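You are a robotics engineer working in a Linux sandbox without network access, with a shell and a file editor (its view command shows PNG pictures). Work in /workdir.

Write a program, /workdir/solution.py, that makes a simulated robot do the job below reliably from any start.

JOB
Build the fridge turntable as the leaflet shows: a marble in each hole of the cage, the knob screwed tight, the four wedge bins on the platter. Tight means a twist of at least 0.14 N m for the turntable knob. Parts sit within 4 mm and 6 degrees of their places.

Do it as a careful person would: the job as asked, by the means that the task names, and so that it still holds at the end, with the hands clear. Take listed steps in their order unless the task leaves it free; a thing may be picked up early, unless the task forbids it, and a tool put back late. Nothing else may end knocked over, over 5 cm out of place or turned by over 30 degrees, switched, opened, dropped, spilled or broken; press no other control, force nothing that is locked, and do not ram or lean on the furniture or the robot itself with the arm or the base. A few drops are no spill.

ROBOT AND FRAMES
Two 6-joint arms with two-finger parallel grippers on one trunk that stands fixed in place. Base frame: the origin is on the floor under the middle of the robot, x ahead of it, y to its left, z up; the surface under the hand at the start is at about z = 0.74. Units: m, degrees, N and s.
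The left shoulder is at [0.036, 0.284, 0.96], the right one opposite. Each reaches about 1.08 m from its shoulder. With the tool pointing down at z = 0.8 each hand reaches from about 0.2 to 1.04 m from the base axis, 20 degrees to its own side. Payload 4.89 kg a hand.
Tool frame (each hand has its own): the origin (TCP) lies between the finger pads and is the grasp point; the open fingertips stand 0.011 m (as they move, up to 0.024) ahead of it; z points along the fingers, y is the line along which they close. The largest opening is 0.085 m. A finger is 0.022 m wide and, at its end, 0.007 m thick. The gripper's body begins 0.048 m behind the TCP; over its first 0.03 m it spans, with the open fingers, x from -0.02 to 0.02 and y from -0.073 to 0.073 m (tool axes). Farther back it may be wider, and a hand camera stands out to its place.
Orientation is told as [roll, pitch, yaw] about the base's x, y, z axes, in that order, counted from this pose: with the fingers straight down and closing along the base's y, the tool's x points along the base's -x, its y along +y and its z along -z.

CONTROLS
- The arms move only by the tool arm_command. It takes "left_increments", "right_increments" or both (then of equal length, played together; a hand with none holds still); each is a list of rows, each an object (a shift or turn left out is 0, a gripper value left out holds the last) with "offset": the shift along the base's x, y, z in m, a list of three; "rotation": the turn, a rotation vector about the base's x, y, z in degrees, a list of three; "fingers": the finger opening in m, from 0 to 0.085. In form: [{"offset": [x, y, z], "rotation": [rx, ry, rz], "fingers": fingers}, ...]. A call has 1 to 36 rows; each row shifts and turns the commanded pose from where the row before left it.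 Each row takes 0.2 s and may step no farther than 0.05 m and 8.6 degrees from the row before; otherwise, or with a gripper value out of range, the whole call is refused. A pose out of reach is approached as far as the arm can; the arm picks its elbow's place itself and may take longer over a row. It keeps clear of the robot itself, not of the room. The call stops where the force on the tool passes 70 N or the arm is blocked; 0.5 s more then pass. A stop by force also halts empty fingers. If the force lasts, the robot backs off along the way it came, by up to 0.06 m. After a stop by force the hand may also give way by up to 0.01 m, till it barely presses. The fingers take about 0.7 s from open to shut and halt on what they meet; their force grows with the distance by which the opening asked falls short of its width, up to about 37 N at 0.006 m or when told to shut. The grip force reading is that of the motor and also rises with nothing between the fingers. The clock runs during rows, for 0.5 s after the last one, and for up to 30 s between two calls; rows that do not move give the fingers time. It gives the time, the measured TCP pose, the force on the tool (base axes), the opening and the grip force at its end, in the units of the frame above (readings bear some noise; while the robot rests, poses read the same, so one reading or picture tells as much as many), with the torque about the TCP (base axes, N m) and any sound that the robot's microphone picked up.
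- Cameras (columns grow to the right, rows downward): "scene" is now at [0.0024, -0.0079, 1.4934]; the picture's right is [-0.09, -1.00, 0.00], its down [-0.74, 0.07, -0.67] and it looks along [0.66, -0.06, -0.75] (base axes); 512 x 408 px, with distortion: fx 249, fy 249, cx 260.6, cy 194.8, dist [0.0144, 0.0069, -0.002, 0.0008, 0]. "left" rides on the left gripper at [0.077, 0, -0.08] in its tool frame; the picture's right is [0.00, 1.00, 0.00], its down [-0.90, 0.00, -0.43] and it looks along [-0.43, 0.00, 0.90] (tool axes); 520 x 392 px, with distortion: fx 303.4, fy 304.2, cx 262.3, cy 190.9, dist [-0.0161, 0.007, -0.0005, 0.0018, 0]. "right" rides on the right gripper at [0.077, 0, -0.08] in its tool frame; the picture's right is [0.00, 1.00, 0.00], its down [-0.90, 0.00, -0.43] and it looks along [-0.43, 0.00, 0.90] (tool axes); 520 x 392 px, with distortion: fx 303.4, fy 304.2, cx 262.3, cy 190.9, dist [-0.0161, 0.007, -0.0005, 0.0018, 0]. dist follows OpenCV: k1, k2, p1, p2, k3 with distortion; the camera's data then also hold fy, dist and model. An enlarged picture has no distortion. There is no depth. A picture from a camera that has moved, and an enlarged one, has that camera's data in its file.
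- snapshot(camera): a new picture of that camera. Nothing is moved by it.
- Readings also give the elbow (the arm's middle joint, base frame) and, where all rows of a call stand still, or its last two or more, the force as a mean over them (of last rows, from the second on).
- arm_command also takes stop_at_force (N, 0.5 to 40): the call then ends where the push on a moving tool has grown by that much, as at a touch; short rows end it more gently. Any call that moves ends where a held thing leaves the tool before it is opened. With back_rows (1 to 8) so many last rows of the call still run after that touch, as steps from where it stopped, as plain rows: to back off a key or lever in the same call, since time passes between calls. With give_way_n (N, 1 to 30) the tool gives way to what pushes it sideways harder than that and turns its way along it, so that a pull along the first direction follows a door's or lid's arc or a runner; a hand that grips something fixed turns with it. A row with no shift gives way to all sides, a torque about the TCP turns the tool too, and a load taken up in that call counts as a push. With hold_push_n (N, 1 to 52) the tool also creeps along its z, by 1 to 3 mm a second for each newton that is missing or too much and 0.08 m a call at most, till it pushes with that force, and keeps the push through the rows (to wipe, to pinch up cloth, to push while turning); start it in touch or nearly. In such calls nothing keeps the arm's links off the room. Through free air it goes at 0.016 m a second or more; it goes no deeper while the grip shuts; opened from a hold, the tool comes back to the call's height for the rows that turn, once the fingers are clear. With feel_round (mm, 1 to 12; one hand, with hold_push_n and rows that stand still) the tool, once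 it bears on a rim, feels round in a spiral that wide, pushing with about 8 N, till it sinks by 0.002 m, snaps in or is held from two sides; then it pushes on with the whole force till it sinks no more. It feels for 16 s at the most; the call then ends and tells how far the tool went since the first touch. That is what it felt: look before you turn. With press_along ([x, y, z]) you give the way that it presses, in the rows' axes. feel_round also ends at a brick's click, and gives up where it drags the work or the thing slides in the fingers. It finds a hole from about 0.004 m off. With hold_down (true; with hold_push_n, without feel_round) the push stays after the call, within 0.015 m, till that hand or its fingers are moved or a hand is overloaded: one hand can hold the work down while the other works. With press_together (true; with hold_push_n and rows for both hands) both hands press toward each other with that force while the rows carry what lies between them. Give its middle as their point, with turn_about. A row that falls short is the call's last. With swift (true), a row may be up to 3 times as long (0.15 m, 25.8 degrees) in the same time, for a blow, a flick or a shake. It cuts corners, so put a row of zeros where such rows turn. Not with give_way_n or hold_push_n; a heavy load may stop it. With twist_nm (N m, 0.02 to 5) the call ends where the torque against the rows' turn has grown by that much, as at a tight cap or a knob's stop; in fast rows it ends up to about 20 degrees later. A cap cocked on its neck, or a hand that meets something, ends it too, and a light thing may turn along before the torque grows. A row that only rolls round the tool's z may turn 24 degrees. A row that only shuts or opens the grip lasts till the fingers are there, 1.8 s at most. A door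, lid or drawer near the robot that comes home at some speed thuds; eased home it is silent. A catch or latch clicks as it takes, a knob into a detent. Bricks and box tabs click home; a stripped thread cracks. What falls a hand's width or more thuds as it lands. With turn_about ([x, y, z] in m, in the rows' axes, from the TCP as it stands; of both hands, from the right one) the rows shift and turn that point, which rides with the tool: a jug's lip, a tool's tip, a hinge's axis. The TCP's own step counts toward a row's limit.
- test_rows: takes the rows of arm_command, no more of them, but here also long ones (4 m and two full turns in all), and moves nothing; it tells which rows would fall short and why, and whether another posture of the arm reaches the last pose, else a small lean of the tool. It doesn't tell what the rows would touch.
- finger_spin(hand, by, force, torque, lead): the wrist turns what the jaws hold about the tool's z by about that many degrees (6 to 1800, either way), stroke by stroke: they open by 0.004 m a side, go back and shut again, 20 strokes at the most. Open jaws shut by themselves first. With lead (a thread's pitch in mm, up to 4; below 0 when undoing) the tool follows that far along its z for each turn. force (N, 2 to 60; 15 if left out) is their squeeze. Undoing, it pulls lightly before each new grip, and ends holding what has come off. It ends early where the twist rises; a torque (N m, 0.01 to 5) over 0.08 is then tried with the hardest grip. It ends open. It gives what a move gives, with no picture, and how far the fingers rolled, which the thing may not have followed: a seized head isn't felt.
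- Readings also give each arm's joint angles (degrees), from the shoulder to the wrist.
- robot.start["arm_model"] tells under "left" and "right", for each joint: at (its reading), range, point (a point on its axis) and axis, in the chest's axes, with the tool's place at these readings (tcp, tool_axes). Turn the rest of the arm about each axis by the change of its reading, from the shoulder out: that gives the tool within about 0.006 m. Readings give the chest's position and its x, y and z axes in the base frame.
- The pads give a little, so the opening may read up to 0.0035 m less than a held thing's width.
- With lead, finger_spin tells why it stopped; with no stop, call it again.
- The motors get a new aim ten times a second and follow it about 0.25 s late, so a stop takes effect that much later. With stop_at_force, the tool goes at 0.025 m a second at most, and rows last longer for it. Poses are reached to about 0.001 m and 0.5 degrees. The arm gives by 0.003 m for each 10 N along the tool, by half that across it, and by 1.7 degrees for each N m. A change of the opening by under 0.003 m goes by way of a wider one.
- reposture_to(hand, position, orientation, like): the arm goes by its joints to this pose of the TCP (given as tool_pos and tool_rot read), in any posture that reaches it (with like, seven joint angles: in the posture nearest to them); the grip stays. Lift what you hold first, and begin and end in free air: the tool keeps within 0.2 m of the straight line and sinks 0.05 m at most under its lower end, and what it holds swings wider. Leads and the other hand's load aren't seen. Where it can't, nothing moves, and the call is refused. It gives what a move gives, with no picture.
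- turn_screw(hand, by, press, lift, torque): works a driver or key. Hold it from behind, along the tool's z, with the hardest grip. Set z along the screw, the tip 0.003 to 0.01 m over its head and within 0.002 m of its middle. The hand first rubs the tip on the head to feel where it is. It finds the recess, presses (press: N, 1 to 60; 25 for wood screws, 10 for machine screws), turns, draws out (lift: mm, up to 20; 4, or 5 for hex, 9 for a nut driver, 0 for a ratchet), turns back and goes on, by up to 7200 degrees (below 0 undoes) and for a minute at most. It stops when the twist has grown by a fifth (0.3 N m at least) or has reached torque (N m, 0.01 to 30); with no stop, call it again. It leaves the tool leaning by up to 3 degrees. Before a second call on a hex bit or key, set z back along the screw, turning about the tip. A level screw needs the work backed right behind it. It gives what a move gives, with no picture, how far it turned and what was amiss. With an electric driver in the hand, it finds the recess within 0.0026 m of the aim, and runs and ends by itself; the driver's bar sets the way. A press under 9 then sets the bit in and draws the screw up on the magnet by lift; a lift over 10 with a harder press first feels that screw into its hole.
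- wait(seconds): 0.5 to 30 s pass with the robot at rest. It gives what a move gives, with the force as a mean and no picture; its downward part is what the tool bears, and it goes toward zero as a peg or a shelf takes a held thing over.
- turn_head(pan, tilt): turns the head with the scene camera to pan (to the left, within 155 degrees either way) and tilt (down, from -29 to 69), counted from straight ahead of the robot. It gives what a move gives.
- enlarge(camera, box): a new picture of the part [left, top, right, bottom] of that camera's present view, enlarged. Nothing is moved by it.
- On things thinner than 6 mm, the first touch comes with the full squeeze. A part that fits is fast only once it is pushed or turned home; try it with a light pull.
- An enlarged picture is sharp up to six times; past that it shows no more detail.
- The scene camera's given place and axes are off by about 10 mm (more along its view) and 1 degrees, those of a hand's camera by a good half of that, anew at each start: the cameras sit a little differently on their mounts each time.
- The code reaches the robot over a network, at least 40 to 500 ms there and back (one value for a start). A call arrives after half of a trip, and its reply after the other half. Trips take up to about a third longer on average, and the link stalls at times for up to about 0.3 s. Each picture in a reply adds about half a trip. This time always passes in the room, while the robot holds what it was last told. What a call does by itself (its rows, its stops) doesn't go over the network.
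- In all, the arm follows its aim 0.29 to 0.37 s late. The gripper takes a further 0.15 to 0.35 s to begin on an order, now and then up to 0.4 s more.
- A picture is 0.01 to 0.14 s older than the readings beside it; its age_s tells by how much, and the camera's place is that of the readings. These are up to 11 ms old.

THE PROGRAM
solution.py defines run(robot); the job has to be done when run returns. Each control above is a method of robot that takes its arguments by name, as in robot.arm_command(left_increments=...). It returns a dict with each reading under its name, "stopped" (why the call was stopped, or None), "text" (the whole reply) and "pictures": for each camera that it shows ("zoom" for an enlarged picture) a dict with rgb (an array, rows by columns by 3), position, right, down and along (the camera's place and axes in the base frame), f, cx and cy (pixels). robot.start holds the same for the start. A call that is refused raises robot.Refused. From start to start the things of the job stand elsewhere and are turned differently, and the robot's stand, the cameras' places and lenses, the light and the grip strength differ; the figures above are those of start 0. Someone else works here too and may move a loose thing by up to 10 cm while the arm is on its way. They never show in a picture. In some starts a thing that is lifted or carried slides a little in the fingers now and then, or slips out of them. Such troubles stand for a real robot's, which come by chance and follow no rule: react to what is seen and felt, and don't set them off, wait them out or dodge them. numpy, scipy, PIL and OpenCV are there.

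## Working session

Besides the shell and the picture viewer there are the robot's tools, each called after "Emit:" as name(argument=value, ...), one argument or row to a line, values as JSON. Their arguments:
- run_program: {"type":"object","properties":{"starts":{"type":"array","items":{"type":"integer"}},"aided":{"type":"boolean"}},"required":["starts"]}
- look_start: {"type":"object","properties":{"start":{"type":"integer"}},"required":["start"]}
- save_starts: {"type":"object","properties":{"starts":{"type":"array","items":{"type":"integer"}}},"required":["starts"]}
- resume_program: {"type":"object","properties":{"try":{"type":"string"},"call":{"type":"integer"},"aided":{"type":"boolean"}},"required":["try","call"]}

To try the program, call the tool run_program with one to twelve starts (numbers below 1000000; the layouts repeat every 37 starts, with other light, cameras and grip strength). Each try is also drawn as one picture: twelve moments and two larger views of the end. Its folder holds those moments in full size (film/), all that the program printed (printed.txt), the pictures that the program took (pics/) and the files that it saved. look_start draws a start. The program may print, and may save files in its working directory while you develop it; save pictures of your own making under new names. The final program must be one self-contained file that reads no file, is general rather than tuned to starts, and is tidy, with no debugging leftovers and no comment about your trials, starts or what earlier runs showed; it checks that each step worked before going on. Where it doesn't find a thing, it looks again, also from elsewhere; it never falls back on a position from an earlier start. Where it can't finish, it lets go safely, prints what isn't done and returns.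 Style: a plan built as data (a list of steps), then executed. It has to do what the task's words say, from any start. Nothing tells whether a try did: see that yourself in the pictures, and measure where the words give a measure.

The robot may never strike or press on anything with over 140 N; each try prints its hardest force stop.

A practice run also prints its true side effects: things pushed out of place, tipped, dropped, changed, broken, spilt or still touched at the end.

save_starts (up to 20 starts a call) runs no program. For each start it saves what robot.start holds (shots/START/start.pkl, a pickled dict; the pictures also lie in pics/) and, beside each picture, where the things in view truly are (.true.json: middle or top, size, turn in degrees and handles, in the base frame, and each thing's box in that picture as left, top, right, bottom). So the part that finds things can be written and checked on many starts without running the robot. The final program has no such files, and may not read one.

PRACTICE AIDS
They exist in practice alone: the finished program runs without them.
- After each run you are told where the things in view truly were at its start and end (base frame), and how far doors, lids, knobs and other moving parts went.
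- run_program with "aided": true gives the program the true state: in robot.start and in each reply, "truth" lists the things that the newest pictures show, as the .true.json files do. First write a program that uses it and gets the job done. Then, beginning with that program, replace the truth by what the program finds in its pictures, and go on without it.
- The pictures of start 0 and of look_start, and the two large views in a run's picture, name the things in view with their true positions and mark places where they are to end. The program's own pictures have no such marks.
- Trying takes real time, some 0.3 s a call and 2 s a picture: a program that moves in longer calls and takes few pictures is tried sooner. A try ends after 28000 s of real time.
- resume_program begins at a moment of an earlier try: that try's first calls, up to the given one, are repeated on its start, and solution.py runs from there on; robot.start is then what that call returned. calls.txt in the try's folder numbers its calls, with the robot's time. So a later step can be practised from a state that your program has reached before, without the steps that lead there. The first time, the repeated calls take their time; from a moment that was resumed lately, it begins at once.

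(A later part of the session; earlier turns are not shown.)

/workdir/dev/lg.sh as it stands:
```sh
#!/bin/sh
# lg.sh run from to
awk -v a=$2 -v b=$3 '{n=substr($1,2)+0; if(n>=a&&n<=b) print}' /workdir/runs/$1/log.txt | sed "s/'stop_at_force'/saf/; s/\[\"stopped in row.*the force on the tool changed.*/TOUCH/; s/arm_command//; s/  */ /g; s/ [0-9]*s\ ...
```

Emit:
run_program(
  starts=[4,5,6,7,8,9,10,11],
  aided=false,
)

```text
start 4: the program ran to its end; ended at 419 s after 227 calls; force stops 0; side effects: none; picture: runs/012_start4/film.png
truly, at the start (base frame, m): turntable base middle [0.645, 0.032, 0.792], turned -93.0 degrees; marble cage middle [0.614, -0.163, 0.749], turned -94.0 degrees; marble middle [0.802, -0.055, 0.75], turned 89.0 degrees; marble middle [0.776, 0.266, 0.75], turned -180.0 degrees; marble middle [0.5, -0.062, 0.75], turned -80.0 degrees; marble middle [0.826, 0.166, 0.75], turned 134.0 degrees; marble middle [0.841, -0.106, 0.75], turned -93.0 degrees; marble middle [0.81, -0.226, 0.75], turned 159.0 degrees; marble middle [0.522, 0.102, 0.75], turned -155.0 degrees; marble middle [0.803, -0.106, 0.75], turned -99.0 degrees; turntable platter middle [0.505, 0.35, 0.765], turned 77.0 degrees; spacer middle [0.876, 0.012, 0.746], turned 103.0 degrees; wedge bin middle [0.629, -0.369, 0.767], turned 0.0 degrees; wedge bin middle [0.867, -0.327, 0.767], turned 84.0 degrees; wedge bin middle [0.903, 0.28, 0.767], turned -129.0 degrees; wedge bin middle [0.937, 0.446, 0.767], turned 30.0 degrees
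truly, at the end (base frame, m): turntable base middle [0.645, 0.032, 0.792], turned -93.0 degrees; marble cage middle [0.599, -0.21, 0.749], turned 179.0 degrees; marble middle [0.802, -0.055, 0.75], turned 89.0 degrees; marble middle [0.776, 0.266, 0.75], turned -180.0 degrees; marble middle [0.5, -0.062, 0.75], turned -80.0 degrees; marble middle [0.826, 0.166, 0.75], turned 134.0 degrees; marble middle [0.841, -0.106, 0.75], turned -93.0 degrees; marble middle [0.81, -0.226, 0.75], turned 159.0 degrees; marble middle [0.522, 0.102, 0.75], turned -155.0 degrees; marble middle [0.803, -0.106, 0.75], turned -99.0 degrees; turntable platter middle [0.505, 0.35, 0.765], turned 77.0 degrees; spacer middle [0.876, 0.012, 0.746], turned 103.0 degrees; wedge bin middle [0.629, -0.369, 0.767], turned 0.0 degrees; wedge bin middle [0.867, -0.327, 0.767], turned 84.0 degrees; wedge bin middle [0.903, 0.28, 0.767], turned -129.0 degrees; wedge bin middle [0.937, 0.446, 0.767], turned 30.0 degrees
[60] setback: the turntable is no longer where it was seen | [97] setback: the turntable is no longer where it was seen | [133] setback: the turntable is no longer where it was seen | [169] setback: the turntable is no longer where it was seen | [206] setback: the turntable is no longer where it was seen | [227] Not done: cage on the post; marble 1 in the cage; marble 2 in the cage; marble 3 in the cage; marble 4 in the | pics 99 cpu 72

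start 5: the program ran to its end; ended at 425 s after 224 calls; force stops 0; side effects: none; picture: runs/012_start5/film.png
truly, at the start (base frame, m): turntable base middle [0.585, 0.1, 0.792], turned -90.0 degrees; marble cage middle [0.546, -0.102, 0.749], turned -105.0 degrees; marble middle [0.825, 0.112, 0.75], turned 103.0 degrees; marble middle [0.698, -0.008, 0.75], turned -99.0 degrees; marble middle [0.768, -0.091, 0.75], turned 9.0 degrees; marble middle [0.83, 0.238, 0.75], turned -177.0 degrees; marble middle [0.831, 0.043, 0.75], turned 70.0 degrees; marble middle [0.746, -0.131, 0.75], turned 105.0 degrees; marble middle [0.775, -0.018, 0.75], turned -27.0 degrees; marble middle [0.789, 0.165, 0.759], turned 91.0 degrees; turntable platter middle [0.518, 0.41, 0.765], turned -133.0 degrees; spacer middle [0.755, -0.33, 0.746], turned -96.0 degrees; wedge bin middle [0.408, -0.28, 0.767], turned 76.0 degrees; wedge bin middle [0.733, -0.229, 0.767], turned -157.0 degrees; wedge bin middle [0.791, 0.332, 0.767], turned -118.0 degrees; wedge bin middle [0.792, 0.574, 0.767], turned 2.0 degrees
truly, at the end (base frame, m): turntable base middle [0.585, 0.1, 0.792], turned -90.0 degrees; marble cage middle [0.45, -0.119, 0.749], turned -120.0 degrees; marble middle [0.825, 0.112, 0.75], turned 103.0 degrees; marble middle [0.698, -0.008, 0.75], turned -99.0 degrees; marble middle [0.768, -0.091, 0.75], turned 9.0 degrees; marble middle [0.83, 0.238, 0.75], turned -177.0 degrees; marble middle [0.775, -0.018, 0.75], turned -27.0 degrees; marble middle [0.789, 0.165, 0.759], turned 91.0 degrees; turntable platter middle [0.518, 0.41, 0.765], turned -133.0 degrees; spacer middle [0.755, -0.33, 0.746], turned -96.0 degrees; wedge bin middle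 [0.408, -0.28, 0.767], turned 76.0 degrees; wedge bin middle [0.733, -0.229, 0.767], turned -157.0 degrees; wedge bin middle [0.791, 0.332, 0.767], turned -118.0 degrees; wedge bin middle [0.792, 0.574, 0.767], turned 2.0 degrees; turntable knob middle [0.686, -0.066, 0.755], turned 100.0 degrees; chilli jar middle [0.553, -0.891, 0.779], turned -113.0 degrees
[58] setback: the turntable is no longer where it was seen | [94] setback: the turntable is no longer where it was seen | [131] setback: the turntable is no longer where it was seen | [167] setback: the turntable is no longer where it was seen | [203] setback: the turntable is no longer where it was seen | [224] Not done: cage on the post; marble 1 in the cage; marble 2 in the cage; marble 3 in the cage; marble 4 in the | pics 99 cpu 73

start 6: the program ran to its end; ended at 380 s after 223 calls; force stops 0; side effects: none; picture: runs/012_start6/film.png
truly, at the start (base frame, m): turntable base middle [0.556, -0.002, 0.792], turned -83.0 degrees; marble cage middle [0.616, -0.191, 0.749], turned -91.0 degrees; marble middle [0.86, 0.095, 0.75], turned 73.0 degrees; marble middle [0.774, -0.106, 0.75], turned -179.0 degrees; marble middle [0.726, 0.084, 0.759], turned -121.0 degrees; marble middle [0.688, 0.026, 0.75], turned 22.0 degrees; marble middle [0.789, -0.014, 0.759], turned -166.0 degrees; marble middle [0.731, -0.079, 0.75], turned -140.0 degrees; marble middle [0.819, -0.108, 0.75], turned -115.0 degrees; marble middle [0.832, -0.211, 0.75], turned 23.0 degrees; turntable platter middle [0.547, 0.267, 0.765], turned -163.0 degrees; spacer middle [0.78, -0.159, 0.746], turned 77.0 degrees; wedge bin middle [0.48, -0.367, 0.767], turned -59.0 degrees; wedge bin middle [0.666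, -0.346, 0.767], turned -103.0 degrees; wedge bin middle [0.833, 0.226, 0.767], turned 157.0 degrees; wedge bin middle [0.779, 0.379, 0.767], turned -112.0 degrees
truly, at the end (base frame, m): turntable base middle [0.556, -0.002, 0.792], turned -83.0 degrees; marble cage middle [0.419, -0.208, 0.749], turned -90.0 degrees; marble middle [0.86, 0.095, 0.75], turned 73.0 degrees; marble middle [0.774, -0.106, 0.75], turned -179.0 degrees; marble middle [0.726, 0.084, 0.759], turned -121.0 degrees; marble middle [0.688, 0.026, 0.75], turned 22.0 degrees; marble middle [0.789, -0.014, 0.759], turned -166.0 degrees; marble middle [0.731, -0.079, 0.75], turned -140.0 degrees; marble middle [0.819, -0.108, 0.75], turned -115.0 degrees; marble middle [0.832, -0.211, 0.75], turned 23.0 degrees; turntable platter middle [0.547, 0.267, 0.765], turned -163.0 degrees; spacer middle [0.78, -0.159, 0.746], turned 77.0 degrees; wedge bin middle [0.48, -0.367, 0.767], turned -59.0 degrees; wedge bin middle [0.666, -0.346, 0.767], turned -103.0 degrees; wedge bin middle [0.833, 0.226, 0.767], turned 157.0 degrees; wedge bin middle [0.779, 0.379, 0.767], turned -112.0 degrees
[58] setback: the turntable is no longer where it was seen | [94] setback: the turntable is no longer where it was seen | [130] setback: the turntable is no longer where it was seen | [166] setback: the turntable is no longer where it was seen | [202] setback: the turntable is no longer where it was seen | [223] Not done: cage on the post; marble 1 in the cage; marble 2 in the cage; marble 3 in the cage; marble 4 in the | pics 99 cpu 71

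start 7: the program ran to its end; ended at 456 s after 219 calls; force stops 0; side effects: none; picture: runs/012_start7/film.png
truly, at the start (base frame, m): turntable base middle [0.613, 0.01, 0.792], turned 5.0 degrees; marble cage middle [0.697, -0.291, 0.749], turned -173.0 degrees; marble middle [0.904, 0.057, 0.75], turned -2.0 degrees; marble middle [0.722, 0.012, 0.75], turned -86.0 degrees; marble middle [0.928, -0.356, 0.75], turned 155.0 degrees; marble middle [0.95, -0.004, 0.75], turned 29.0 degrees; marble middle [0.812, -0.185, 0.75], turned -142.0 degrees; marble middle [0.926, -0.264, 0.75], turned -74.0 degrees; marble middle [0.831, -0.245, 0.75], turned -19.0 degrees; marble middle [0.859, -0.35, 0.75], turned 61.0 degrees; turntable platter middle [0.573, 0.277, 0.765], turned -27.0 degrees; spacer middle [0.726, -0.149, 0.746], turned -174.0 degrees; wedge bin middle [0.556, -0.502, 0.767], turned 33.0 degrees; wedge bin middle [0.738, -0.48, 0.767], turned -152.0 degrees; wedge bin middle [0.879, 0.172, 0.767], turned -127.0 degrees; wedge bin middle [0.902, 0.414, 0.767], turned 17.0 degrees
truly, at the end (base frame, m): turntable base middle [0.613, 0.01, 0.792], turned 5.0 degrees; marble cage middle [0.45, -0.209, 0.749], turned -180.0 degrees; marble middle [0.904, 0.057, 0.75], turned -2.0 degrees; marble middle [0.722, 0.012, 0.75], turned -86.0 degrees; marble middle [0.928, -0.356, 0.75], turned 155.0 degrees; marble middle [0.95, -0.004, 0.75], turned 29.0 degrees; marble middle [0.812, -0.185, 0.75], turned -142.0 degrees; marble middle [0.926, -0.264, 0.75], turned -74.0 degrees; marble middle [0.831, -0.245, 0.75], turned -19.0 degrees; marble middle [0.859, -0.35, 0.75], turned 61.0 degrees; turntable platter middle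 [0.573, 0.277, 0.765], turned -27.0 degrees; spacer middle [0.726, -0.149, 0.746], turned -174.0 degrees; wedge bin middle [0.556, -0.502, 0.767], turned 33.0 degrees; wedge bin middle [0.738, -0.48, 0.767], turned -152.0 degrees; wedge bin middle [0.879, 0.172, 0.767], turned -127.0 degrees; wedge bin middle [0.902, 0.414, 0.767], turned 17.0 degrees
[55] setback: the cage slipped out of the right hand | [88] setback: the turntable is no longer where it was seen | [125] setback: the turntable is no longer where it was seen | [162] setback: the turntable is no longer where it was seen | [198] setback: the turntable is no longer where it was seen | [219] Not done: cage on the post; marble 1 in the cage; marble 2 in the cage; marble 3 in the cage; marble 4 in the | pics 97 cpu 72

start 8: the program ran to its end; ended at 391 s after 209 calls; force stops 0; side effects: none; picture: runs/012_start8/film.png
truly, at the start (base frame, m): turntable base middle [0.65, 0.011, 0.792], turned -89.0 degrees; marble cage middle [0.596, -0.223, 0.749], turned -76.0 degrees; marble middle [0.87, -0.289, 0.75], turned -77.0 degrees; marble middle [0.526, -0.039, 0.75], turned 84.0 degrees; marble middle [0.77, -0.187, 0.75], turned -88.0 degrees; marble middle [0.878, 0.143, 0.75], turned -140.0 degrees; marble middle [0.858, -0.011, 0.75], turned 11.0 degrees; marble middle [0.866, -0.236, 0.75], turned 71.0 degrees; marble middle [0.707, -0.105, 0.75], turned -172.0 degrees; marble middle [0.794, -0.192, 0.75], turned -52.0 degrees; turntable platter middle [0.575, 0.264, 0.765], turned 89.0 degrees; spacer middle [0.872, -0.134, 0.746], turned -90.0 degrees; wedge bin middle [0.508, -0.412, 0.767], turned 136.0 degrees; wedge bin middle [0.703, -0.417, 0.767], turned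 80.0 degrees; wedge bin middle [0.775, 0.239, 0.767], turned -120.0 degrees; wedge bin middle [0.967, 0.364, 0.767], turned 59.0 degrees
truly, at the end (base frame, m): turntable base middle [0.65, 0.011, 0.792], turned -89.0 degrees; marble cage middle [0.42, -0.15, 0.749], turned -59.0 degrees; marble middle [0.87, -0.289, 0.75], turned -77.0 degrees; marble middle [0.526, -0.039, 0.75], turned 84.0 degrees; marble middle [0.77, -0.187, 0.75], turned -88.0 degrees; marble middle [0.878, 0.143, 0.75], turned -140.0 degrees; marble middle [0.866, -0.236, 0.75], turned 71.0 degrees; marble middle [0.707, -0.105, 0.75], turned -172.0 degrees; marble middle [0.794, -0.192, 0.75], turned -52.0 degrees; turntable platter middle [0.575, 0.264, 0.765], turned 89.0 degrees; spacer middle [0.872, -0.134, 0.746], turned -90.0 degrees; wedge bin middle [0.508, -0.412, 0.767], turned 136.0 degrees; wedge bin middle [0.703, -0.417, 0.767], turned 80.0 degrees; wedge bin middle [0.775, 0.239, 0.767], turned -120.0 degrees; wedge bin middle [0.967, 0.364, 0.767], turned 59.0 degrees; turntable knob middle [0.743, -0.19, 0.755], turned 91.0 degrees
[60] setback: the turntable is no longer where it was seen | [94] setback: the cage slipped out of the right hand | [128] setback: the turntable is no longer where it was seen | [156] setback: the cage does not lie as expected | [188] setback: the turntable is no longer where it was seen | [209] Not done: cage on the post; marble 1 in the cage; marble 2 in the cage; marble 3 in the cage; marble 4 in the | pics 95 cpu 65

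start 9: the program ran to its end; ended at 385 s after 224 calls; force stops 0; side effects: none; picture: runs/012_start9/film.png
truly, at the start (base frame, m): turntable base middle [0.636, -0.016, 0.792], turned -93.0 degrees; marble cage middle [0.615, -0.268, 0.749], turned -76.0 degrees; marble middle [0.757, 0.062, 0.75], turned -145.0 degrees; marble middle [0.921, 0.091, 0.75], turned -92.0 degrees; marble middle [0.811, -0.258, 0.75], turned -152.0 degrees; marble middle [0.827, -0.178, 0.75], turned -180.0 degrees; marble middle [0.801, -0.057, 0.759], turned -95.0 degrees; marble middle [0.71, -0.14, 0.75], turned 128.0 degrees; marble middle [0.818, -0.218, 0.75], turned 77.0 degrees; marble middle [0.592, -0.139, 0.75], turned 10.0 degrees; turntable platter middle [0.605, 0.327, 0.765], turned 149.0 degrees; spacer middle [0.764, -0.182, 0.746], turned -105.0 degrees; wedge bin middle [0.433, -0.43, 0.767], turned 177.0 degrees; wedge bin middle [0.769, -0.445, 0.767], turned -9.0 degrees; wedge bin middle [0.931, 0.188, 0.767], turned 28.0 degrees; wedge bin middle [1.012, 0.334, 0.767], turned -12.0 degrees
truly, at the end (base frame, m): turntable base middle [0.636, -0.016, 0.792], turned -93.0 degrees; marble cage middle [0.449, -0.21, 0.749], turned -45.0 degrees; marble middle [0.757, 0.062, 0.75], turned -145.0 degrees; marble middle [0.921, 0.091, 0.75], turned -92.0 degrees; marble middle [0.811, -0.258, 0.75], turned -152.0 degrees; marble middle [0.827, -0.178, 0.75], turned -180.0 degrees; marble middle [0.801, -0.057, 0.759], turned -95.0 degrees; marble middle [0.592, -0.139, 0.75], turned 10.0 degrees; turntable platter middle [0.605, 0.327, 0.765], turned 149.0 degrees; spacer middle [0.764, -0.182, 0.746], turned -105.0 degrees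; wedge bin middle [0.433, -0.43, 0.767], turned 177.0 degrees; wedge bin middle [0.769, -0.445, 0.767], turned -9.0 degrees; wedge bin middle [0.931, 0.188, 0.767], turned 28.0 degrees; wedge bin middle [1.012, 0.334, 0.767], turned -12.0 degrees; turntable knob middle [0.749, -0.257, 0.755], turned -86.0 degrees
[58] setback: the turntable is no longer where it was seen | [94] setback: the turntable is no longer where it was seen | [130] setback: the turntable is no longer where it was seen | [166] setback: the turntable is no longer where it was seen | [203] setback: the turntable is no longer where it was seen | [224] Not done: cage on the post; marble 1 in the cage; marble 2 in the cage; marble 3 in the cage; marble 4 in the | pics 99 cpu 72

start 10: the program ran to its end; ended at 477 s after 233 calls; force stops 0; side effects: none; picture: runs/012_start10/film.png
truly, at the start (base frame, m): turntable base middle [0.64, 0.015, 0.792], turned -90.0 degrees; marble cage middle [0.666, -0.174, 0.749], turned -80.0 degrees; marble middle [0.518, 0.127, 0.75], turned 25.0 degrees; marble middle [0.874, -0.024, 0.75], turned -146.0 degrees; marble middle [0.795, -0.182, 0.75], turned 146.0 degrees; marble middle [0.772, 0.077, 0.759], turned -104.0 degrees; marble middle [0.565, 0.141, 0.75], turned 162.0 degrees; marble middle [0.872, 0.026, 0.75], turned 2.0 degrees; marble middle [0.806, 0.176, 0.75], turned -69.0 degrees; marble middle [0.79, -0.105, 0.75], turned 142.0 degrees; turntable platter middle [0.569, 0.328, 0.765], turned 42.0 degrees; spacer middle [0.411, -0.14, 0.746], turned 55.0 degrees; wedge bin middle [0.596, -0.396, 0.767], turned -97.0 degrees; wedge bin middle [0.803, -0.365, 0.767], turned -80.0 degrees; wedge bin middle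 [0.904, 0.21, 0.767], turned -85.0 degrees; wedge bin middle [0.823, 0.41, 0.767], turned 179.0 degrees
truly, at the end (base frame, m): turntable base middle [0.64, 0.015, 0.792], turned -90.0 degrees; marble cage middle [0.541, -0.209, 0.749], turned -90.0 degrees; marble middle [0.518, 0.127, 0.75], turned 25.0 degrees; marble middle [0.795, -0.182, 0.75], turned 146.0 degrees; marble middle [0.772, 0.077, 0.759], turned -104.0 degrees; marble middle [0.565, 0.141, 0.75], turned 162.0 degrees; marble middle [0.806, 0.176, 0.75], turned -69.0 degrees; marble middle [0.79, -0.105, 0.75], turned 142.0 degrees; turntable platter middle [0.569, 0.328, 0.765], turned 42.0 degrees; spacer middle [0.411, -0.14, 0.746], turned 55.0 degrees; wedge bin middle [0.596, -0.396, 0.767], turned -97.0 degrees; wedge bin middle [0.803, -0.365, 0.767], turned -80.0 degrees; wedge bin middle [0.904, 0.21, 0.767], turned -85.0 degrees; wedge bin middle [0.823, 0.41, 0.767], turned 179.0 degrees; turntable knob middle [0.867, -0.192, 0.755], turned 108.0 degrees
[65] setback: the turntable is no longer where it was seen | [101] setback: the turntable is no longer where it was seen | [137] setback: the turntable is no longer where it was seen | [175] setback: the turntable is no longer where it was seen | [212] setback: the turntable is no longer where it was seen | [233] Not done: cage on the post; marble 1 in the cage; marble 2 in the cage; marble 3 in the cage; marble 4 in the | pics 101 cpu 73

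start 11: the program ran to its end; ended at 395 s after 223 calls; force stops 0; side effects: none; picture: runs/012_start11/film.png
truly, at the start (base frame, m): turntable base middle [0.635, -0.05, 0.792], turned -90.0 degrees; marble cage middle [0.561, -0.247, 0.749], turned 8.0 degrees; marble middle [0.859, 0.013, 0.75], turned 86.0 degrees; marble middle [0.873, -0.137, 0.75], turned -180.0 degrees; marble middle [0.776, -0.147, 0.759], turned 1.0 degrees; marble middle [0.774, -0.278, 0.75], turned -163.0 degrees; marble middle [0.511, -0.048, 0.75], turned 122.0 degrees; marble middle [0.73, -0.257, 0.75], turned 105.0 degrees; marble middle [0.934, 0.091, 0.75], turned 122.0 degrees; marble middle [0.814, -0.005, 0.759], turned 148.0 degrees; turntable platter middle [0.616, 0.209, 0.765], turned -18.0 degrees; spacer middle [0.859, -0.239, 0.746], turned -141.0 degrees; wedge bin middle [0.422, -0.424, 0.767], turned -37.0 degrees; wedge bin middle [0.61, -0.418, 0.767], turned 50.0 degrees; wedge bin middle [0.826, 0.151, 0.767], turned -90.0 degrees; wedge bin middle [0.88, 0.303, 0.767], turned 85.0 degrees
truly, at the end (base frame, m): turntable base middle [0.635, -0.05, 0.792], turned -90.0 degrees; marble cage middle [0.42, -0.18, 0.749], turned 30.0 degrees; marble middle [0.859, 0.013, 0.75], turned 86.0 degrees; marble middle [0.873, -0.137, 0.75], turned -180.0 degrees; marble middle [0.776, -0.147, 0.759], turned 1.0 degrees; marble middle [0.774, -0.278, 0.75], turned -163.0 degrees; marble middle [0.511, -0.048, 0.75], turned 122.0 degrees; marble middle [0.73, -0.257, 0.75], turned 105.0 degrees; marble middle [0.934, 0.091, 0.75], turned 122.0 degrees; turntable platter middle [0.616, 0.209, 0.765], turned -18.0 degrees; spacer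 middle [0.859, -0.239, 0.746], turned -141.0 degrees; wedge bin middle [0.422, -0.424, 0.767], turned -37.0 degrees; wedge bin middle [0.61, -0.418, 0.767], turned 50.0 degrees; wedge bin middle [0.826, 0.151, 0.767], turned -90.0 degrees; wedge bin middle [0.88, 0.303, 0.767], turned 85.0 degrees; turntable knob middle [0.721, -0.196, 0.755], turned 88.0 degrees
[58] setback: the turntable is no longer where it was seen | [94] setback: the turntable is no longer where it was seen | [130] setback: the turntable is no longer where it was seen | [166] setback: the turntable is no longer where it was seen | [202] setback: the turntable is no longer where it was seen | [223] Not done: cage on the post; marble 1 in the cage; marble 2 in the cage; marble 3 in the cage; marble 4 in the | pics 99 cpu 71
```

```bash
cd /workdir && dev/lg.sh 012_start7 40 92 210; cat dev/show.py
```

```text
[43] things pic 19 lea(1066,-150) boa(838,-58) cag(698,-292) pla(572,272) bin(898,410) bin(738,-482) bin(878,170) bin(554,-502) kno(886,-180) spa(726,-150) mar(952,-8) mar(862,-352) mar(904,54) mar(832,-246) ma
[43] ## done: find the parts
[46] things pic 25 lea(1066,-150) boa(838,-58) pla(572,272) bin(898,410) bin(878,170) bin(554,-502) kno(886,-180) mar(952,-8) mar(904,54) mar(722,10) cag(698,-292) bin(738,-482) spa(728,-150) mar(830,-246) mar(
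[47] fit#19 inspect/measure cage q 1.00 at [ 697.2 -291.1 748.9] moved [-0.8 0.9 0. ] tilt 0.0 yaw 6.2 col 0.84 
[47] take right cage [ 697.2 -291.1 743.4] lean 35 posture 0.704 4 open 0.05 gap 30.0
[50] fit#20 take/measure cage q 1.00 at [ 697.4 -291.3 748.9] moved [ 0.1 -0.2 0. ] tilt 0.0 yaw 6.3 col 0.70 
[52] right {saf: 4.0} [0.7026, -0.2898, 0.7722] [0.1, 35.1, 6.6] F [0.2, 0.5, 1.0] Tz 0.0 w 0.05 []
[54] taken w 0.033
[55] right {} [0.7021, -0.2877, 0.8865] [0.1, 35.0, 6.7] F [0.3, -0.2, 0.1] Tz -0.01 w 0.0 ['stopped in row 9 (right hand): the held thing left the tool; the commanded pose is now the measured one']
[55] ## setback: the cage slipped out of the right hand
[58] fit#21 is_seated/sits cage q 0.15 at [608.9 6.6 758.9] moved [-4.9 -3.2 0. ] tilt 0.0 yaw 10.4 col 0.00 
[58] fit#22 is_seated/sits cage q 0.21 at [608.9 6.6 759.8] moved [-0.1 0. 0.9] tilt 1.4 yaw 10.2 col 0.00 
[61] fit#23 find_turntable/follow_turntable base q 0.76 at [613.3 9.2 791.4] moved [-0.5 -0.6 0. ] tilt 0.0 yaw 5.3 col 1.00 
[64] fit#24 is_seated/sits cage q 0.16 at [609.2 6.7 758.9] moved [-4.1 -2.5 0. ] tilt 0.0 yaw 9.8 col 0.00 
[64] fit#25 is_seated/sits cage q 0.22 at [609.2 6.7 759.6] moved [-0. 0.1 0.7] tilt 1.3 yaw 9.7 col 0.00 
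[72] things pic 32 lea(1066,-150) boa(838,-58) cag(696,-292) pla(572,272) bin(898,410) bin(738,-482) bin(878,170) bin(554,-502) kno(886,-180) spa(726,-150) mar(952,-8) mar(862,-352) mar(904,54) mar(832,-246) ma
[75] things pic 38 lea(1066,-150) boa(838,-58) pla(572,272) bin(898,410) bin(878,170) bin(554,-502) kno(886,-180) mar(952,-8) mar(904,54) mar(722,10) cag(696,-290) bin(738,-482) spa(728,-150) mar(832,-246) mar(
[76] fit#28 inspect/measure cage q 1.00 at [ 697. -290.9 748.9] moved [ 1. -0.9 0. ] tilt 0.0 yaw 6.3 col 0.84 
[76] take right cage [ 697. -290.9 743.4] lean 35 posture 0.703 4 open 0.05 gap 30.0
[79] fit#29 take/measure cage q 1.00 at [ 696.7 -291.3 748.9] moved [-0.3 -0.4 0. ] tilt 0.0 yaw 6.3 col 0.70 
[82] right {saf: 4.0} [0.7015, -0.2904, 0.7739] [0.2, 35.0, 6.4] F [-0.5, 0.7, 0.0] Tz 0.04 w 0.0503 []
[84] taken w 0.032
[87] fit#30 carry/check_hold cage q 0.94 at [614.2 10.4 865.4] moved [-0. -0.2 -0.1] tilt 0.1 yaw 30.2 col 0.55 
[88] fit#31 carry/follow_turntable base q 0.00 at [613.3 9.2 791.4] moved [0. 0. 0.] tilt 0.0 yaw 5.3 col 0.09 
[88] ## setback: the turntable is no longer where it was seen
[90] right {saf: 4.0} [0.515, -0.2402, 0.7743] [0.3, 34.9, 0.3] F [0.5, -0.6, -0.5] Tz 0.0 w 0.0323 TOUCH
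import sys; exec(open('/workdir/dev/lib.py').read())
F=load_fits(sys.argv[1]); cols=int(sys.argv[2]); ims=[]
for a in sys.argv[3:]:
    f=F[int(a)]; v=view_of(f)
    ims.append(overlay(v,[(f['name'],f['pose'])] if f['name'] else f['things']))
    cv2.putText(ims[-1],a,(5,20),0,0.7,(255,0,0),2)
sheet(ims,cols)
```

```bash
cd /workdir && python3 dev/show.py 012_start7 2 30 31 23 21; dev/lg.sh 012_start8 88 160 200 | grep -v "things pic"
```

```text
[88] fit#31 take/measure cage q 1.00 at [ 419.7 -150.2 749. ] moved [-0.3 -0.1 0. ] tilt 0.0 yaw -15.9 col 0.68 
[91] right {saf: 4.0} [0.425, -0.1488, 0.7743] [0.3, 35.1, 20.4] F [0.1, 0.4, 0.2] Tz 0.02 w 0.0504 []
[93] taken w 0.034
[94] right {} [0.4271, -0.1459, 0.8902] [0.3, 35.0, 20.4] F [0.1, -0.6, 0.1] Tz 0.02 w 0.0001 ['stopped in row 9 (right hand): the held thing left the tool; the commanded pose is now the measured one'
[94] ## setback: the cage slipped out of the right hand
[97] fit#32 is_seated/sits cage q 0.12 at [650.2 9.9 759. ] moved [ 0.7 -1.3 0. ] tilt 0.0 yaw 2.5 col 0.00 
[97] fit#33 is_seated/sits cage q 0.28 at [649.5 5. 770.6] moved [-0.8 -5. 11.6] tilt 0.4 yaw 0.7 col 0.00 
[100] fit#34 find_turntable/follow_turntable base q 0.81 at [650.4 11.5 791.5] moved [0.8 0.3 0. ] tilt 0.0 yaw -15.4 col 1.00 
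[103] fit#35 is_seated/sits cage q 0.14 at [650.5 9.9 759. ] moved [ 0.2 -1.7 0. ] tilt 0.0 yaw 1.0 col 0.00 
[103] fit#36 is_seated/sits cage q 0.30 at [649.5 5. 770.6] moved [-1. -4.8 11.5] tilt 0.3 yaw 0.3 col 0.00 
[115] fit#39 inspect/measure cage q 1.00 at [ 419.3 -146.2 749. ] moved [-0.7 -0.2 0. ] tilt 0.0 yaw -12.1 col 0.83 
[115] take right cage [ 419.3 -146.2 743.5] lean 35 posture 0.492 -5 open 0.05 gap 30.0
[118] fit#40 take/measure cage q 0.98 at [ 419. -146.6 749. ] moved [-0.3 -0.4 0. ] tilt 0.0 yaw -12.0 col 0.73 
[122] right {saf: 4.0} [0.4235, -0.1456, 0.7732] [0.1, 34.9, 12.1] F [-0.1, 0.4, -1.1] Tz -0.02 w 0.0504 []
[124] taken w 0.033
[127] fit#41 carry/check_hold cage q 0.93 at [650.1 12.2 866.7] moved [0.3 0.3 0.1] tilt 0.3 yaw -15.0 col 0.55 
[128] fit#42 carry/follow_turntable base q 0.07 at [650.3 11.1 791.5] moved [-0.1 -0.4 0. ] tilt 0.0 yaw -15.4 col 0.09 
[128] ## setback: the turntable is no longer where it was seen
[130] right {saf: 4.0} [0.4537, -0.1802, 0.7734] [0.1, 34.6, -5.5] F [-0.6, 0.5, -0.2] Tz 0.01 w 0.0328 TOUCH
[135] fit#43 is_seated/sits cage q 0.14 at [649.2 12.8 759. ] moved [-1.1 1.3 0. ] tilt 0.0 yaw 1.0 col 0.00 
[135] fit#44 is_seated/sits cage q 0.22 at [646.6 16. 763.4] moved [-2.6 3.2 4.4] tilt 4.3 yaw 0.4 col 0.00 
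[138] fit#45 find_turntable/follow_turntable base q 0.76 at [649.6 11.6 791.5] moved [-0.7 0.1 0. ] tilt 0.0 yaw -9.0 col 1.00 
[141] fit#46 is_seated/sits cage q 0.17 at [647.1 16. 759. ] moved [-2.6 4.4 0. ] tilt 0.0 yaw -0.9 col 0.00 
[141] fit#47 is_seated/sits cage q 0.24 at [646.8 16.1 763.9] moved [-0.3 0.2 4.9] tilt 3.9 yaw 1.9 col 0.00 
[153] fit#50 inspect/measure cage q 1.00 at [ 449.8 -179.3 749. ] moved [-0.2 0.7 0. ] tilt 0.0 yaw 14.6 col 0.83 
[153] take right cage [ 449.8 -179.3 743.5] lean 35 posture 0.495 -7 open 0.05 gap 30.0
[156] fit#51 take/measure cage q 0.07 at [ 438.4 -165.2 749. ] moved [-11.4 14.2 0. ] tilt 0.0 yaw 21.4 col 0.20 
[156] ## setback: the cage does not lie as expected
[159] fit#52 is_seated/sits cage q 0.12 at [651. 11.9 759. ] moved [1.4 0.3 0. ] tilt 0.0 yaw -0.0 col 0.00 
[159] fit#53 is_seated/sits cage q 0.21 at [648.2 16.5 770.5] moved [-2.9 4.6 11.5] tilt 8.3 yaw -0.1 col 0.00 
```

View /workdir/view/a.png

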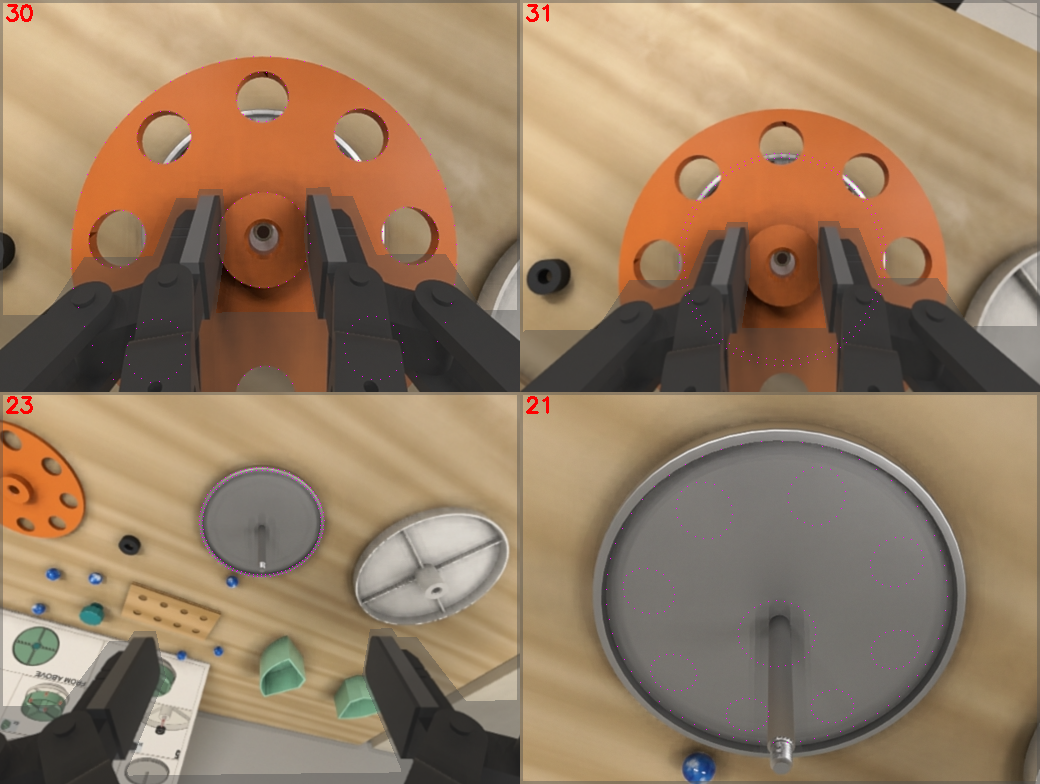

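```bash
cd /workdir && dev/lg.sh 012_start8 150 182 170 | grep -v "sits"; grep -n "^\[15[2-6]\]\|^\[9[2-5]\]" runs/012_start8/moves.txt | cut -c1-330; for s in 4 5 6 7 8 9 10 11; do echo == $s; grep "check_hold" runs/012_start$s/log.txt | cut -c1-130; done
```

```text
[152] things pic 68 lea(1018,-70) boa(790,0) pla(576,262) bin(700,-416) bin(966,360) bin(776,236) bin(508,-410) kno(738,-190) spa(870,-134) mar(790,-192) mar(526,-40) mar
[153] fit#50 inspect/measure cage q 1.00 at [ 449.8 -179.3 749. ] moved [-0.2 0.7 0. ] tilt 0.0 yaw 14.6 col 0.83 
[153] take right cage [ 449.8 -179.3 743.5] lean 35 posture 0.495 -7 open 0.05 gap 30.0
[156] fit#51 take/measure cage q 0.07 at [ 438.4 -165.2 749. ] moved [-11.4 14.2 0. ] tilt 0.0 yaw 21.4 col 0.20 
[156] ## setback: the cage does not lie as expected
[162] fit#54 find_turntable/follow_turntable base q 0.86 at [649.9 11.3 791.5] moved [ 0.3 -0.3 0. ] tilt 0.0 yaw -13.5 col 1.00 
[173] things pic 75 lea(1018,-70) boa(790,0) cag(392,-244) pla(576,262) bin(700,-416) bin(966,360) bin(776,236) bin(508,-410) kno(738,-188) spa(870,-134) mar(790,-192) ma
[176] things pic 81 lea(1018,-70) boa(790,0) pla(576,262) bin(700,-416) bin(966,360) bin(776,236) bin(508,-410) kno(738,-188) spa(870,-134) mar(790,-192) mar(526,-40) mar
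[177] fit#59 inspect/measure cage q 1.00 at [ 393.3 -245.8 749. ] moved [-0.7 0.2 0. ] tilt 0.0 yaw 14.5 col 0.83 
[177] take right cage [ 393.3 -245.8 743.5] lean 35 posture 0.416 -2 open 0.05 gap 30.0
[180] fit#60 take/measure cage q 0.99 at [ 393.2 -245.9 749. ] moved [-0.1 -0.1 0. ] tilt 0.0 yaw 14.5 col 0.70 
[182] right {saf: 4.0} [0.3979, -0.2461, 0.7737] [0.1, 35.0, 2.6] F [0.4, -0.1, 0.0] Tz -0.02 w 0.0499 []
50:[92] arm_command [0.4252, -0.1487, 0.7734] [0.3, 35.1, 20.4] w0.0336 J[19.6, 32.4, 0.0, 105.2, 102.6, 90.2, -0.7] []
51:[93] arm_command [0.4254, -0.1479, 0.7932] [0.3, 35.0, 20.4] w0.0336 J[19.7, 30.5, 0.0, 104.5, 100.0, 90.1, -0.6] []
52:[94] arm_command [0.4271, -0.1459, 0.8902] [0.3, 35.0, 20.4] w0.0001 J[19.8, 22.4, 0.0, 99.5, 86.9, 90.1, -0.6] ['stopped in row 9 (right hand): the held thing left the tool; the commanded pose is now the measured one']
53:[95] arm_command [0.6487, -0.0036, 0.9053] [0.0, -8.1, 85.6] w0.0849 J[22.1, 33.8, 0.0, 82.7, 120.1, 82.7, -63.2] []
85:[154] arm_command [0.4556, -0.181, 0.8096] [0.1, 34.9, 2.8] w0.0499 J[11.5, 28.7, 0.0, 104.5, 98.6, 85.0, 7.2] []
86:[155] wait [0.4556, -0.181, 0.8097] [0.1, 34.9, 2.8] w0.0499 J[11.5, 28.6, 0.0, 104.5, 98.6, 85.0, 7.2] []
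== 4
[59 104s]   fit#21 carry/check_hold cage q 0.96 at [646.   29.4 865.3] moved [ 0.4 -1.  -0.3] tilt 0.5 yaw 0.2 col 0.54 
[96 174s]   fit#32 carry/check_hold cage q 0.96 at [643.6  31.5 866.3] moved [-0.3  0.2 -0.4] tilt 0.6 yaw 29.7 col 0.53 
[132 245s]   fit#43 carry/check_hold cage q 0.94 at [643.   27.5 866.4] moved [-0.4  1.  -0.1] tilt 0.6 yaw 14.7 col 0.56 
[168 312s]   fit#54 carry/check_hold cage q 0.96 at [643.5  32.2 865.7] moved [-0.5  0.3 -0.4] tilt 0.4 yaw -0.1 col 0.53 
[205 381s]   fit#65 carry/check_hold cage q 0.95 at [644.   32.3 865.5] moved [ 0.5  0.2 -0.1] tilt 0.4 yaw 14.8 col 0.56 
== 5
[57 103s]   fit#21 carry/check_hold cage q 0.96 at [585.2  99.  866. ] moved [-0.  -0.2  0. ] tilt 0.3 yaw -14.6 col 0.53 
[93 174s]   fit#32 carry/check_hold cage q 0.93 at [583.5  99.1 865.1] moved [-0.3  0.1  0.4] tilt 0.1 yaw 29.5 col 0.53 
[130 246s]   fit#43 carry/check_hold cage q 0.93 at [584.9  95.4 867.2] moved [ 0.2 -0.8  0.6] tilt 0.1 yaw -15.0 col 0.54 
[166 317s]   fit#54 carry/check_hold cage q 0.95 at [584.4  99.1 866.6] moved [-0.3  0.1  0.5] tilt 0.2 yaw 29.9 col 0.54 
[202 385s]   fit#65 carry/check_hold cage q 0.95 at [583.4 100.  866. ] moved [-0.4  0.5  0.2] tilt 0.2 yaw -14.9 col 0.54 
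== 6
[57 94s]   fit#21 carry/check_hold cage q 0.94 at [556.9  -1.3 866.2] moved [-0.6 -0.4  0.3] tilt 0.1 yaw 14.8 col 0.51 
[93 158s]   fit#32 carry/check_hold cage q 0.95 at [556.7  -2.7 866.7] moved [0.  0.2 0.4] tilt 0.3 yaw 14.9 col 0.56 
[129 221s]   fit#43 carry/check_hold cage q 0.95 at [554.8  -5.9 863.7] moved [-0.3 -0.  -0.1] tilt 0.7 yaw 15.0 col 0.57 
[165 283s]   fit#54 carry/check_hold cage q 0.94 at [555.   -0.4 865. ] moved [-0.6  1.2 -0.1] tilt 0.1 yaw 29.8 col 0.56 
[201 345s]   fit#65 carry/check_hold cage q 0.94 at [555.7  -3.  866.2] moved [ 0.6 -1.1  0. ] tilt 0.2 yaw 15.0 col 0.51 
== 7
[87 175s]   fit#30 carry/check_hold cage q 0.94 at [614.2  10.4 865.4] moved [-0.  -0.2 -0.1] tilt 0.1 yaw 30.2 col 0.55 
[124 257s]   fit#41 carry/check_hold cage q 0.96 at [612.    4.9 865.6] moved [-0.3 -0.5 -0.1] tilt 0.6 yaw 15.2 col 0.55 
[161 336s]   fit#52 carry/check_hold cage q 0.93 at [614.2   8.1 865.6] moved [ 0.2 -1.3  0.3] tilt 0.4 yaw 15.2 col 0.55 
[197 413s]   fit#63 carry/check_hold cage q 0.94 at [613.7   9.6 867. ] moved [0.  0.3 0.2] tilt 0.5 yaw 14.9 col 0.54 
== 8
[59 110s]   fit#21 carry/check_hold cage q 0.96 at [650.2  11.5 865.6] moved [-0.3 -0.6  0.1] tilt 0.3 yaw 29.6 col 0.57 
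[127 239s]   fit#41 carry/check_hold cage q 0.93 at [650.1  12.2 866.7] moved [0.3 0.3 0.1] tilt 0.3 yaw -15.0 col 0.55 
[187 350s]   fit#61 carry/check_hold cage q 0.95 at [649.6   9.7 865.9] moved [-0.1 -0.4 -0. ] tilt 0.5 yaw 29.9 col 0.55 
== 9
[57 96s]   fit#21 carry/check_hold cage q 0.94 at [637.2 -15.6 865.4] moved [ 0.4 -0.6  0.3] tilt 0.3 yaw 29.9 col 0.55 
[93 158s]   fit#32 carry/check_hold cage q 0.93 at [634.5 -16.1 865.2] moved [ 0.2  0.1 -0.3] tilt 0.1 yaw -0.4 col 0.52 
[129 221s]   fit#43 carry/check_hold cage q 0.93 at [634.3 -17.1 866.4] moved [-0.4  0.4 -0. ] tilt 0.5 yaw 14.7 col 0.53 
[165 284s]   fit#54 carry/check_hold cage q 0.94 at [633.8 -15.  865.5] moved [-0.2  0.4 -0.2] tilt 0.1 yaw 14.6 col 0.55 
[202 350s]   fit#65 carry/check_hold cage q 0.95 at [634.5 -14.9 866.6] moved [-0.5  1.3  0. ] tilt 0.4 yaw 14.7 col 0.57 
== 10
[64 124s]   fit#24 carry/check_hold cage q 0.97 at [640.6  15.9 866.8] moved [-0.7  0.5  0. ] tilt 0.1 yaw 29.9 col 0.51 
[100 200s]   fit#35 carry/check_hold cage q 0.96 at [638.8  14.6 865.1] moved [0.1 0.5 0. ] tilt 0.3 yaw 14.8 col 0.53 
[136 276s]   fit#46 carry/check_hold cage q 0.94 at [637.9  12.4 866.6] moved [-0.6  1.6 -0.1] tilt 0.6 yaw 14.8 col 0.53 
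[174 357s]   fit#57 carry/check_hold cage q 0.94 at [639.7  15.  865.6] moved [ 0.1 -0.5 -0.2] tilt 0.3 yaw 15.0 col 0.55 
[211 434s]   fit#68 carry/check_hold cage q 0.93 at [638.1  12.9 864.3] moved [-0.8  0.8  0. ] tilt 0.5 yaw 14.7 col 0.55 
== 11
[57 96s]   fit#21 carry/check_hold cage q 0.94 at [635.2 -50.5 865.9] moved [-0.1 -0.1 -0.1] tilt 0.3 yaw 29.8 col 0.51 
[93 162s]   fit#32 carry/check_hold cage q 0.92 at [633.5 -48.1 865.2] moved [ 0.2  0.9 -0.1] tilt 0.5 yaw -15.8 col 0.50 
[129 228s]   fit#43 carry/check_hold cage q 0.94 at [634.7 -54.8 866.8] moved [ 0.4 -0.3  0. ] tilt 0.2 yaw 30.0 col 0.53 
[165 293s]   fit#54 carry/check_hold cage q 0.92 at [634.1 -50.5 867.2] moved [-0.1 -0.2 -0. ] tilt 0.0 yaw -15.1 col 0.53 
[201 359s]   fit#65 carry/check_hold cage q 0.94 at [635.3 -51.5 865.4] moved [-0.3  0.1  0. ] tilt 0.1 yaw 30.0 col 0.53 
```

```bash
cd /workdir && grep "find_turntable\|measure base\|mount" runs/012_start7/log.txt runs/012_start11/log.txt runs/012_start4/log.txt| cut -c1-170;  grep -n "^\[1[12][0-9]\]" runs/012_start7/moves.txt | cut -c1-200
```

```text
runs/012_start7/log.txt:[31 64s]   mount [ 1.7  1.7 -8.2] [0.2, -0.47, 0.76] [ 697.3 -291.1  739.9] 0.98 6
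runs/012_start7/log.txt:[35 74s]   fit#16 inspect/measure base q 1.00 at [613.8   9.8 791.4] moved [-0.2 -0.2  0. ] tilt 0.0 yaw 0.0 col 1.00 
runs/012_start7/log.txt:[61 125s]   fit#23 find_turntable/follow_turntable base q 0.76 at [613.3   9.2 791.4] moved [-0.5 -0.6  0. ] tilt 0.0 yaw 5.3 col 1.00 
runs/012_start7/log.txt:[98 205s]   fit#34 find_turntable/follow_turntable base q 0.65 at [612.4   5.4 791.4] moved [-0.9 -3.8  0. ] tilt 0.0 yaw 1.2 col 1.00 
runs/012_start7/log.txt:[135 286s]   fit#45 find_turntable/follow_turntable base q 0.77 at [612.8   9.4 791.4] moved [0.4 4.  0. ] tilt 0.0 yaw -0.3 col 1.00 
runs/012_start7/log.txt:[172 364s]   fit#56 find_turntable/follow_turntable base q 0.85 at [613.6   8.9 791.4] moved [ 0.8 -0.4  0. ] tilt 0.0 yaw 6.3 col 1.00 
runs/012_start7/log.txt:[208 440s]   fit#67 find_turntable/follow_turntable base q 0.76 at [613.2   9.3 791.4] moved [-0.4  0.4  0. ] tilt 0.0 yaw 1.1 col 1.00 
runs/012_start11/log.txt:[31 53s]   mount [ 0.9 -1.9  6.5] [-0.62, 0.25, 0.69] [ 561.7 -247.   739.8] 0.98 6
runs/012_start11/log.txt:[35 62s]   fit#16 inspect/measure base q 1.00 at [635.5 -50.4 791.3] moved [ 1.5 -0.4  0. ] tilt 0.0 yaw 0.0 col 1.00 
runs/012_start11/log.txt:[68 122s]   fit#25 find_turntable/follow_turntable base q 0.74 at [634.4 -50.9 791.3] moved [-1.  -0.5  0. ] tilt 0.0 yaw -5.6 col 1.00 
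runs/012_start11/log.txt:[104 188s]   fit#36 find_turntable/follow_turntable base q 0.65 at [633.4 -54.2 791.3] moved [-1.  -3.3  0. ] tilt 0.0 yaw -11.3 col 1.00 
runs/012_start11/log.txt:[140 254s]   fit#47 find_turntable/follow_turntable base q 0.71 at [634.4 -50.2 791.3] moved [1. 4. 0.] tilt 0.0 yaw -5.3 col 1.00 
runs/012_start11/log.txt:[176 318s]   fit#58 find_turntable/follow_turntable base q 0.91 at [634.8 -51.1 791.3] moved [ 0.3 -0.9  0. ] tilt 0.0 yaw -5.3 col 1.00 
runs/012_start11/log.txt:[212 385s]   fit#69 find_turntable/follow_turntable base q 0.75 at [634.7 -51.2 791.3] moved [-0.1 -0.1  0. ] tilt 0.0 yaw 0.3 col 1.00 
runs/012_start4/log.txt:[31 55s]   mount [ -5.2  -0.  -12.7] [0.09, 0.26, -0.87] [ 614.3 -163.7  739.8] 0.99 6
runs/012_start4/log.txt:[35 64s]   fit#16 inspect/measure base q 1.00 at [645.   31.7 791.3] moved [ 1.  -0.3  0. ] tilt 0.0 yaw 0.0 col 1.00 
runs/012_start4/log.txt:[70 131s]   fit#25 find_turntable/follow_turntable base q 0.73 at [644.1  31.2 791.3] moved [-1.  -0.5  0. ] tilt 0.0 yaw -5.4 col 1.00 
runs/012_start4/log.txt:[107 203s]   fit#36 find_turntable/follow_turntable base q 0.66 at [643.3  27.1 791.3] moved [-0.8 -4.1  0. ] tilt 0.0 yaw -5.5 col 1.00 
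runs/012_start4/log.txt:[143 271s]   fit#47 find_turntable/follow_turntable base q 0.76 at [643.6  31.7 791.3] moved [0.3 4.5 0. ] tilt 0.0 yaw -14.5 col 1.00 
runs/012_start4/log.txt:[179 338s]   fit#58 find_turntable/follow_turntable base q 0.92 at [644.   31.5 791.3] moved [ 0.4 -0.1  0. ] tilt 0.0 yaw -6.0 col 1.00 
runs/012_start4/log.txt:[216 407s]   fit#69 find_turntable/follow_turntable base q 0.73 at [644.1  30.9 791.3] moved [ 0.2 -0.6  0. ] tilt 0.0 yaw -0.8 col 1.00 
58:[110] arm_command [0.5338, -0.2373, 0.9257] [0.2, 8.2, 5.5] w0.0855 J[5.7, 11.6, 0.0, 108.5, 112.0, 89.8, 0.2] []
59:[111] wait [0.5337, -0.2374, 0.926] [0.2, 8.1, 5.4] w0.0855 J[5.7, 11.6, 0.0, 108.5, 112.0, 89.7, 0.2] []
60:[114] arm_command [0.5163, -0.2394, 0.8092] [-0.1, 35.1, 12.1] w0.0499 J[7.2, 33.0, 0.0, 96.9, 95.0, 92.9, -4.0] []
61:[115] wait [0.5163, -0.2394, 0.8092] [-0.1, 35.1, 12.1] w0.0499 J[7.2, 33.0, 0.0, 96.9, 95.0, 92.9, -4.0] []
62:[117] arm_command [0.5163, -0.2394, 0.8092] [-0.1, 35.1, 12.1] w0.0499 J[7.2, 33.0, 0.0, 96.9, 95.0, 92.9, -4.0] []
63:[118] arm_command [0.5154, -0.2403, 0.8092] [-0.1, 35.1, 12.1] w0.0499 J[7.1, 32.9, 0.0, 97.2, 95.1, 92.9, -4.1] []
64:[119] arm_command [0.5146, -0.2402, 0.7728] [-0.1, 35.1, 12.1] w0.0499 J[7.2, 36.2, 0.0, 98.4, 99.6, 92.9, -4.0] []
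65:[120] arm_command [0.5146, -0.2401, 0.7729] [0.0, 35.1, 12.2] w0.0336 J[7.1, 36.2, 0.0, 98.4, 99.5, 92.9, -4.1] []
66:[121] arm_command [0.5145, -0.2403, 0.7926] [0.1, 35.1, 12.2] w0.0336 J[7.1, 34.3, 0.0, 97.9, 97.2, 92.8, -4.1] []
67:[122] arm_command [0.6163, 0.0076, 0.8895] [-0.2, 35.2, 27.0] w0.0336 J[26.7, 57.2, 0.0, 39.4, 61.5, 90.4, -0.2] []
68:[123] wait [0.6165, 0.0075, 0.8897] [-0.2, 35.1, 27.0] w0.0336 J[26.7, 57.2, 0.0, 39.5, 61.5, 90.4, -0.2] []
69:[126] arm_command [0.4544, -0.2085, 0.8024] [0.5, 35.1, 12.3] w0.0336 J[10.9, 28.8, 0.0, 105.6, 99.4, 90.3, -1.1] []
70:[127] arm_command [0.4548, -0.2086, 0.7727] [0.1, 35.0, 12.1] w0.0336 J[11.0, 31.8, 0.0, 106.5, 103.3, 90.4, -0.8] ["stopped in row 18 (right hand): the force on the tool changed by as much as was 
71:[128] arm_command [0.4547, -0.2087, 0.7727] [0.7, 34.9, 12.4] w0.0433 J[10.9, 31.7, 0.0, 106.6, 103.4, 90.1, -1.3] []
72:[129] arm_command [0.4541, -0.2086, 0.8131] [0.7, 34.9, 12.4] w0.0433 J[10.9, 27.6, 0.0, 105.5, 98.2, 90.2, -1.2] []
```

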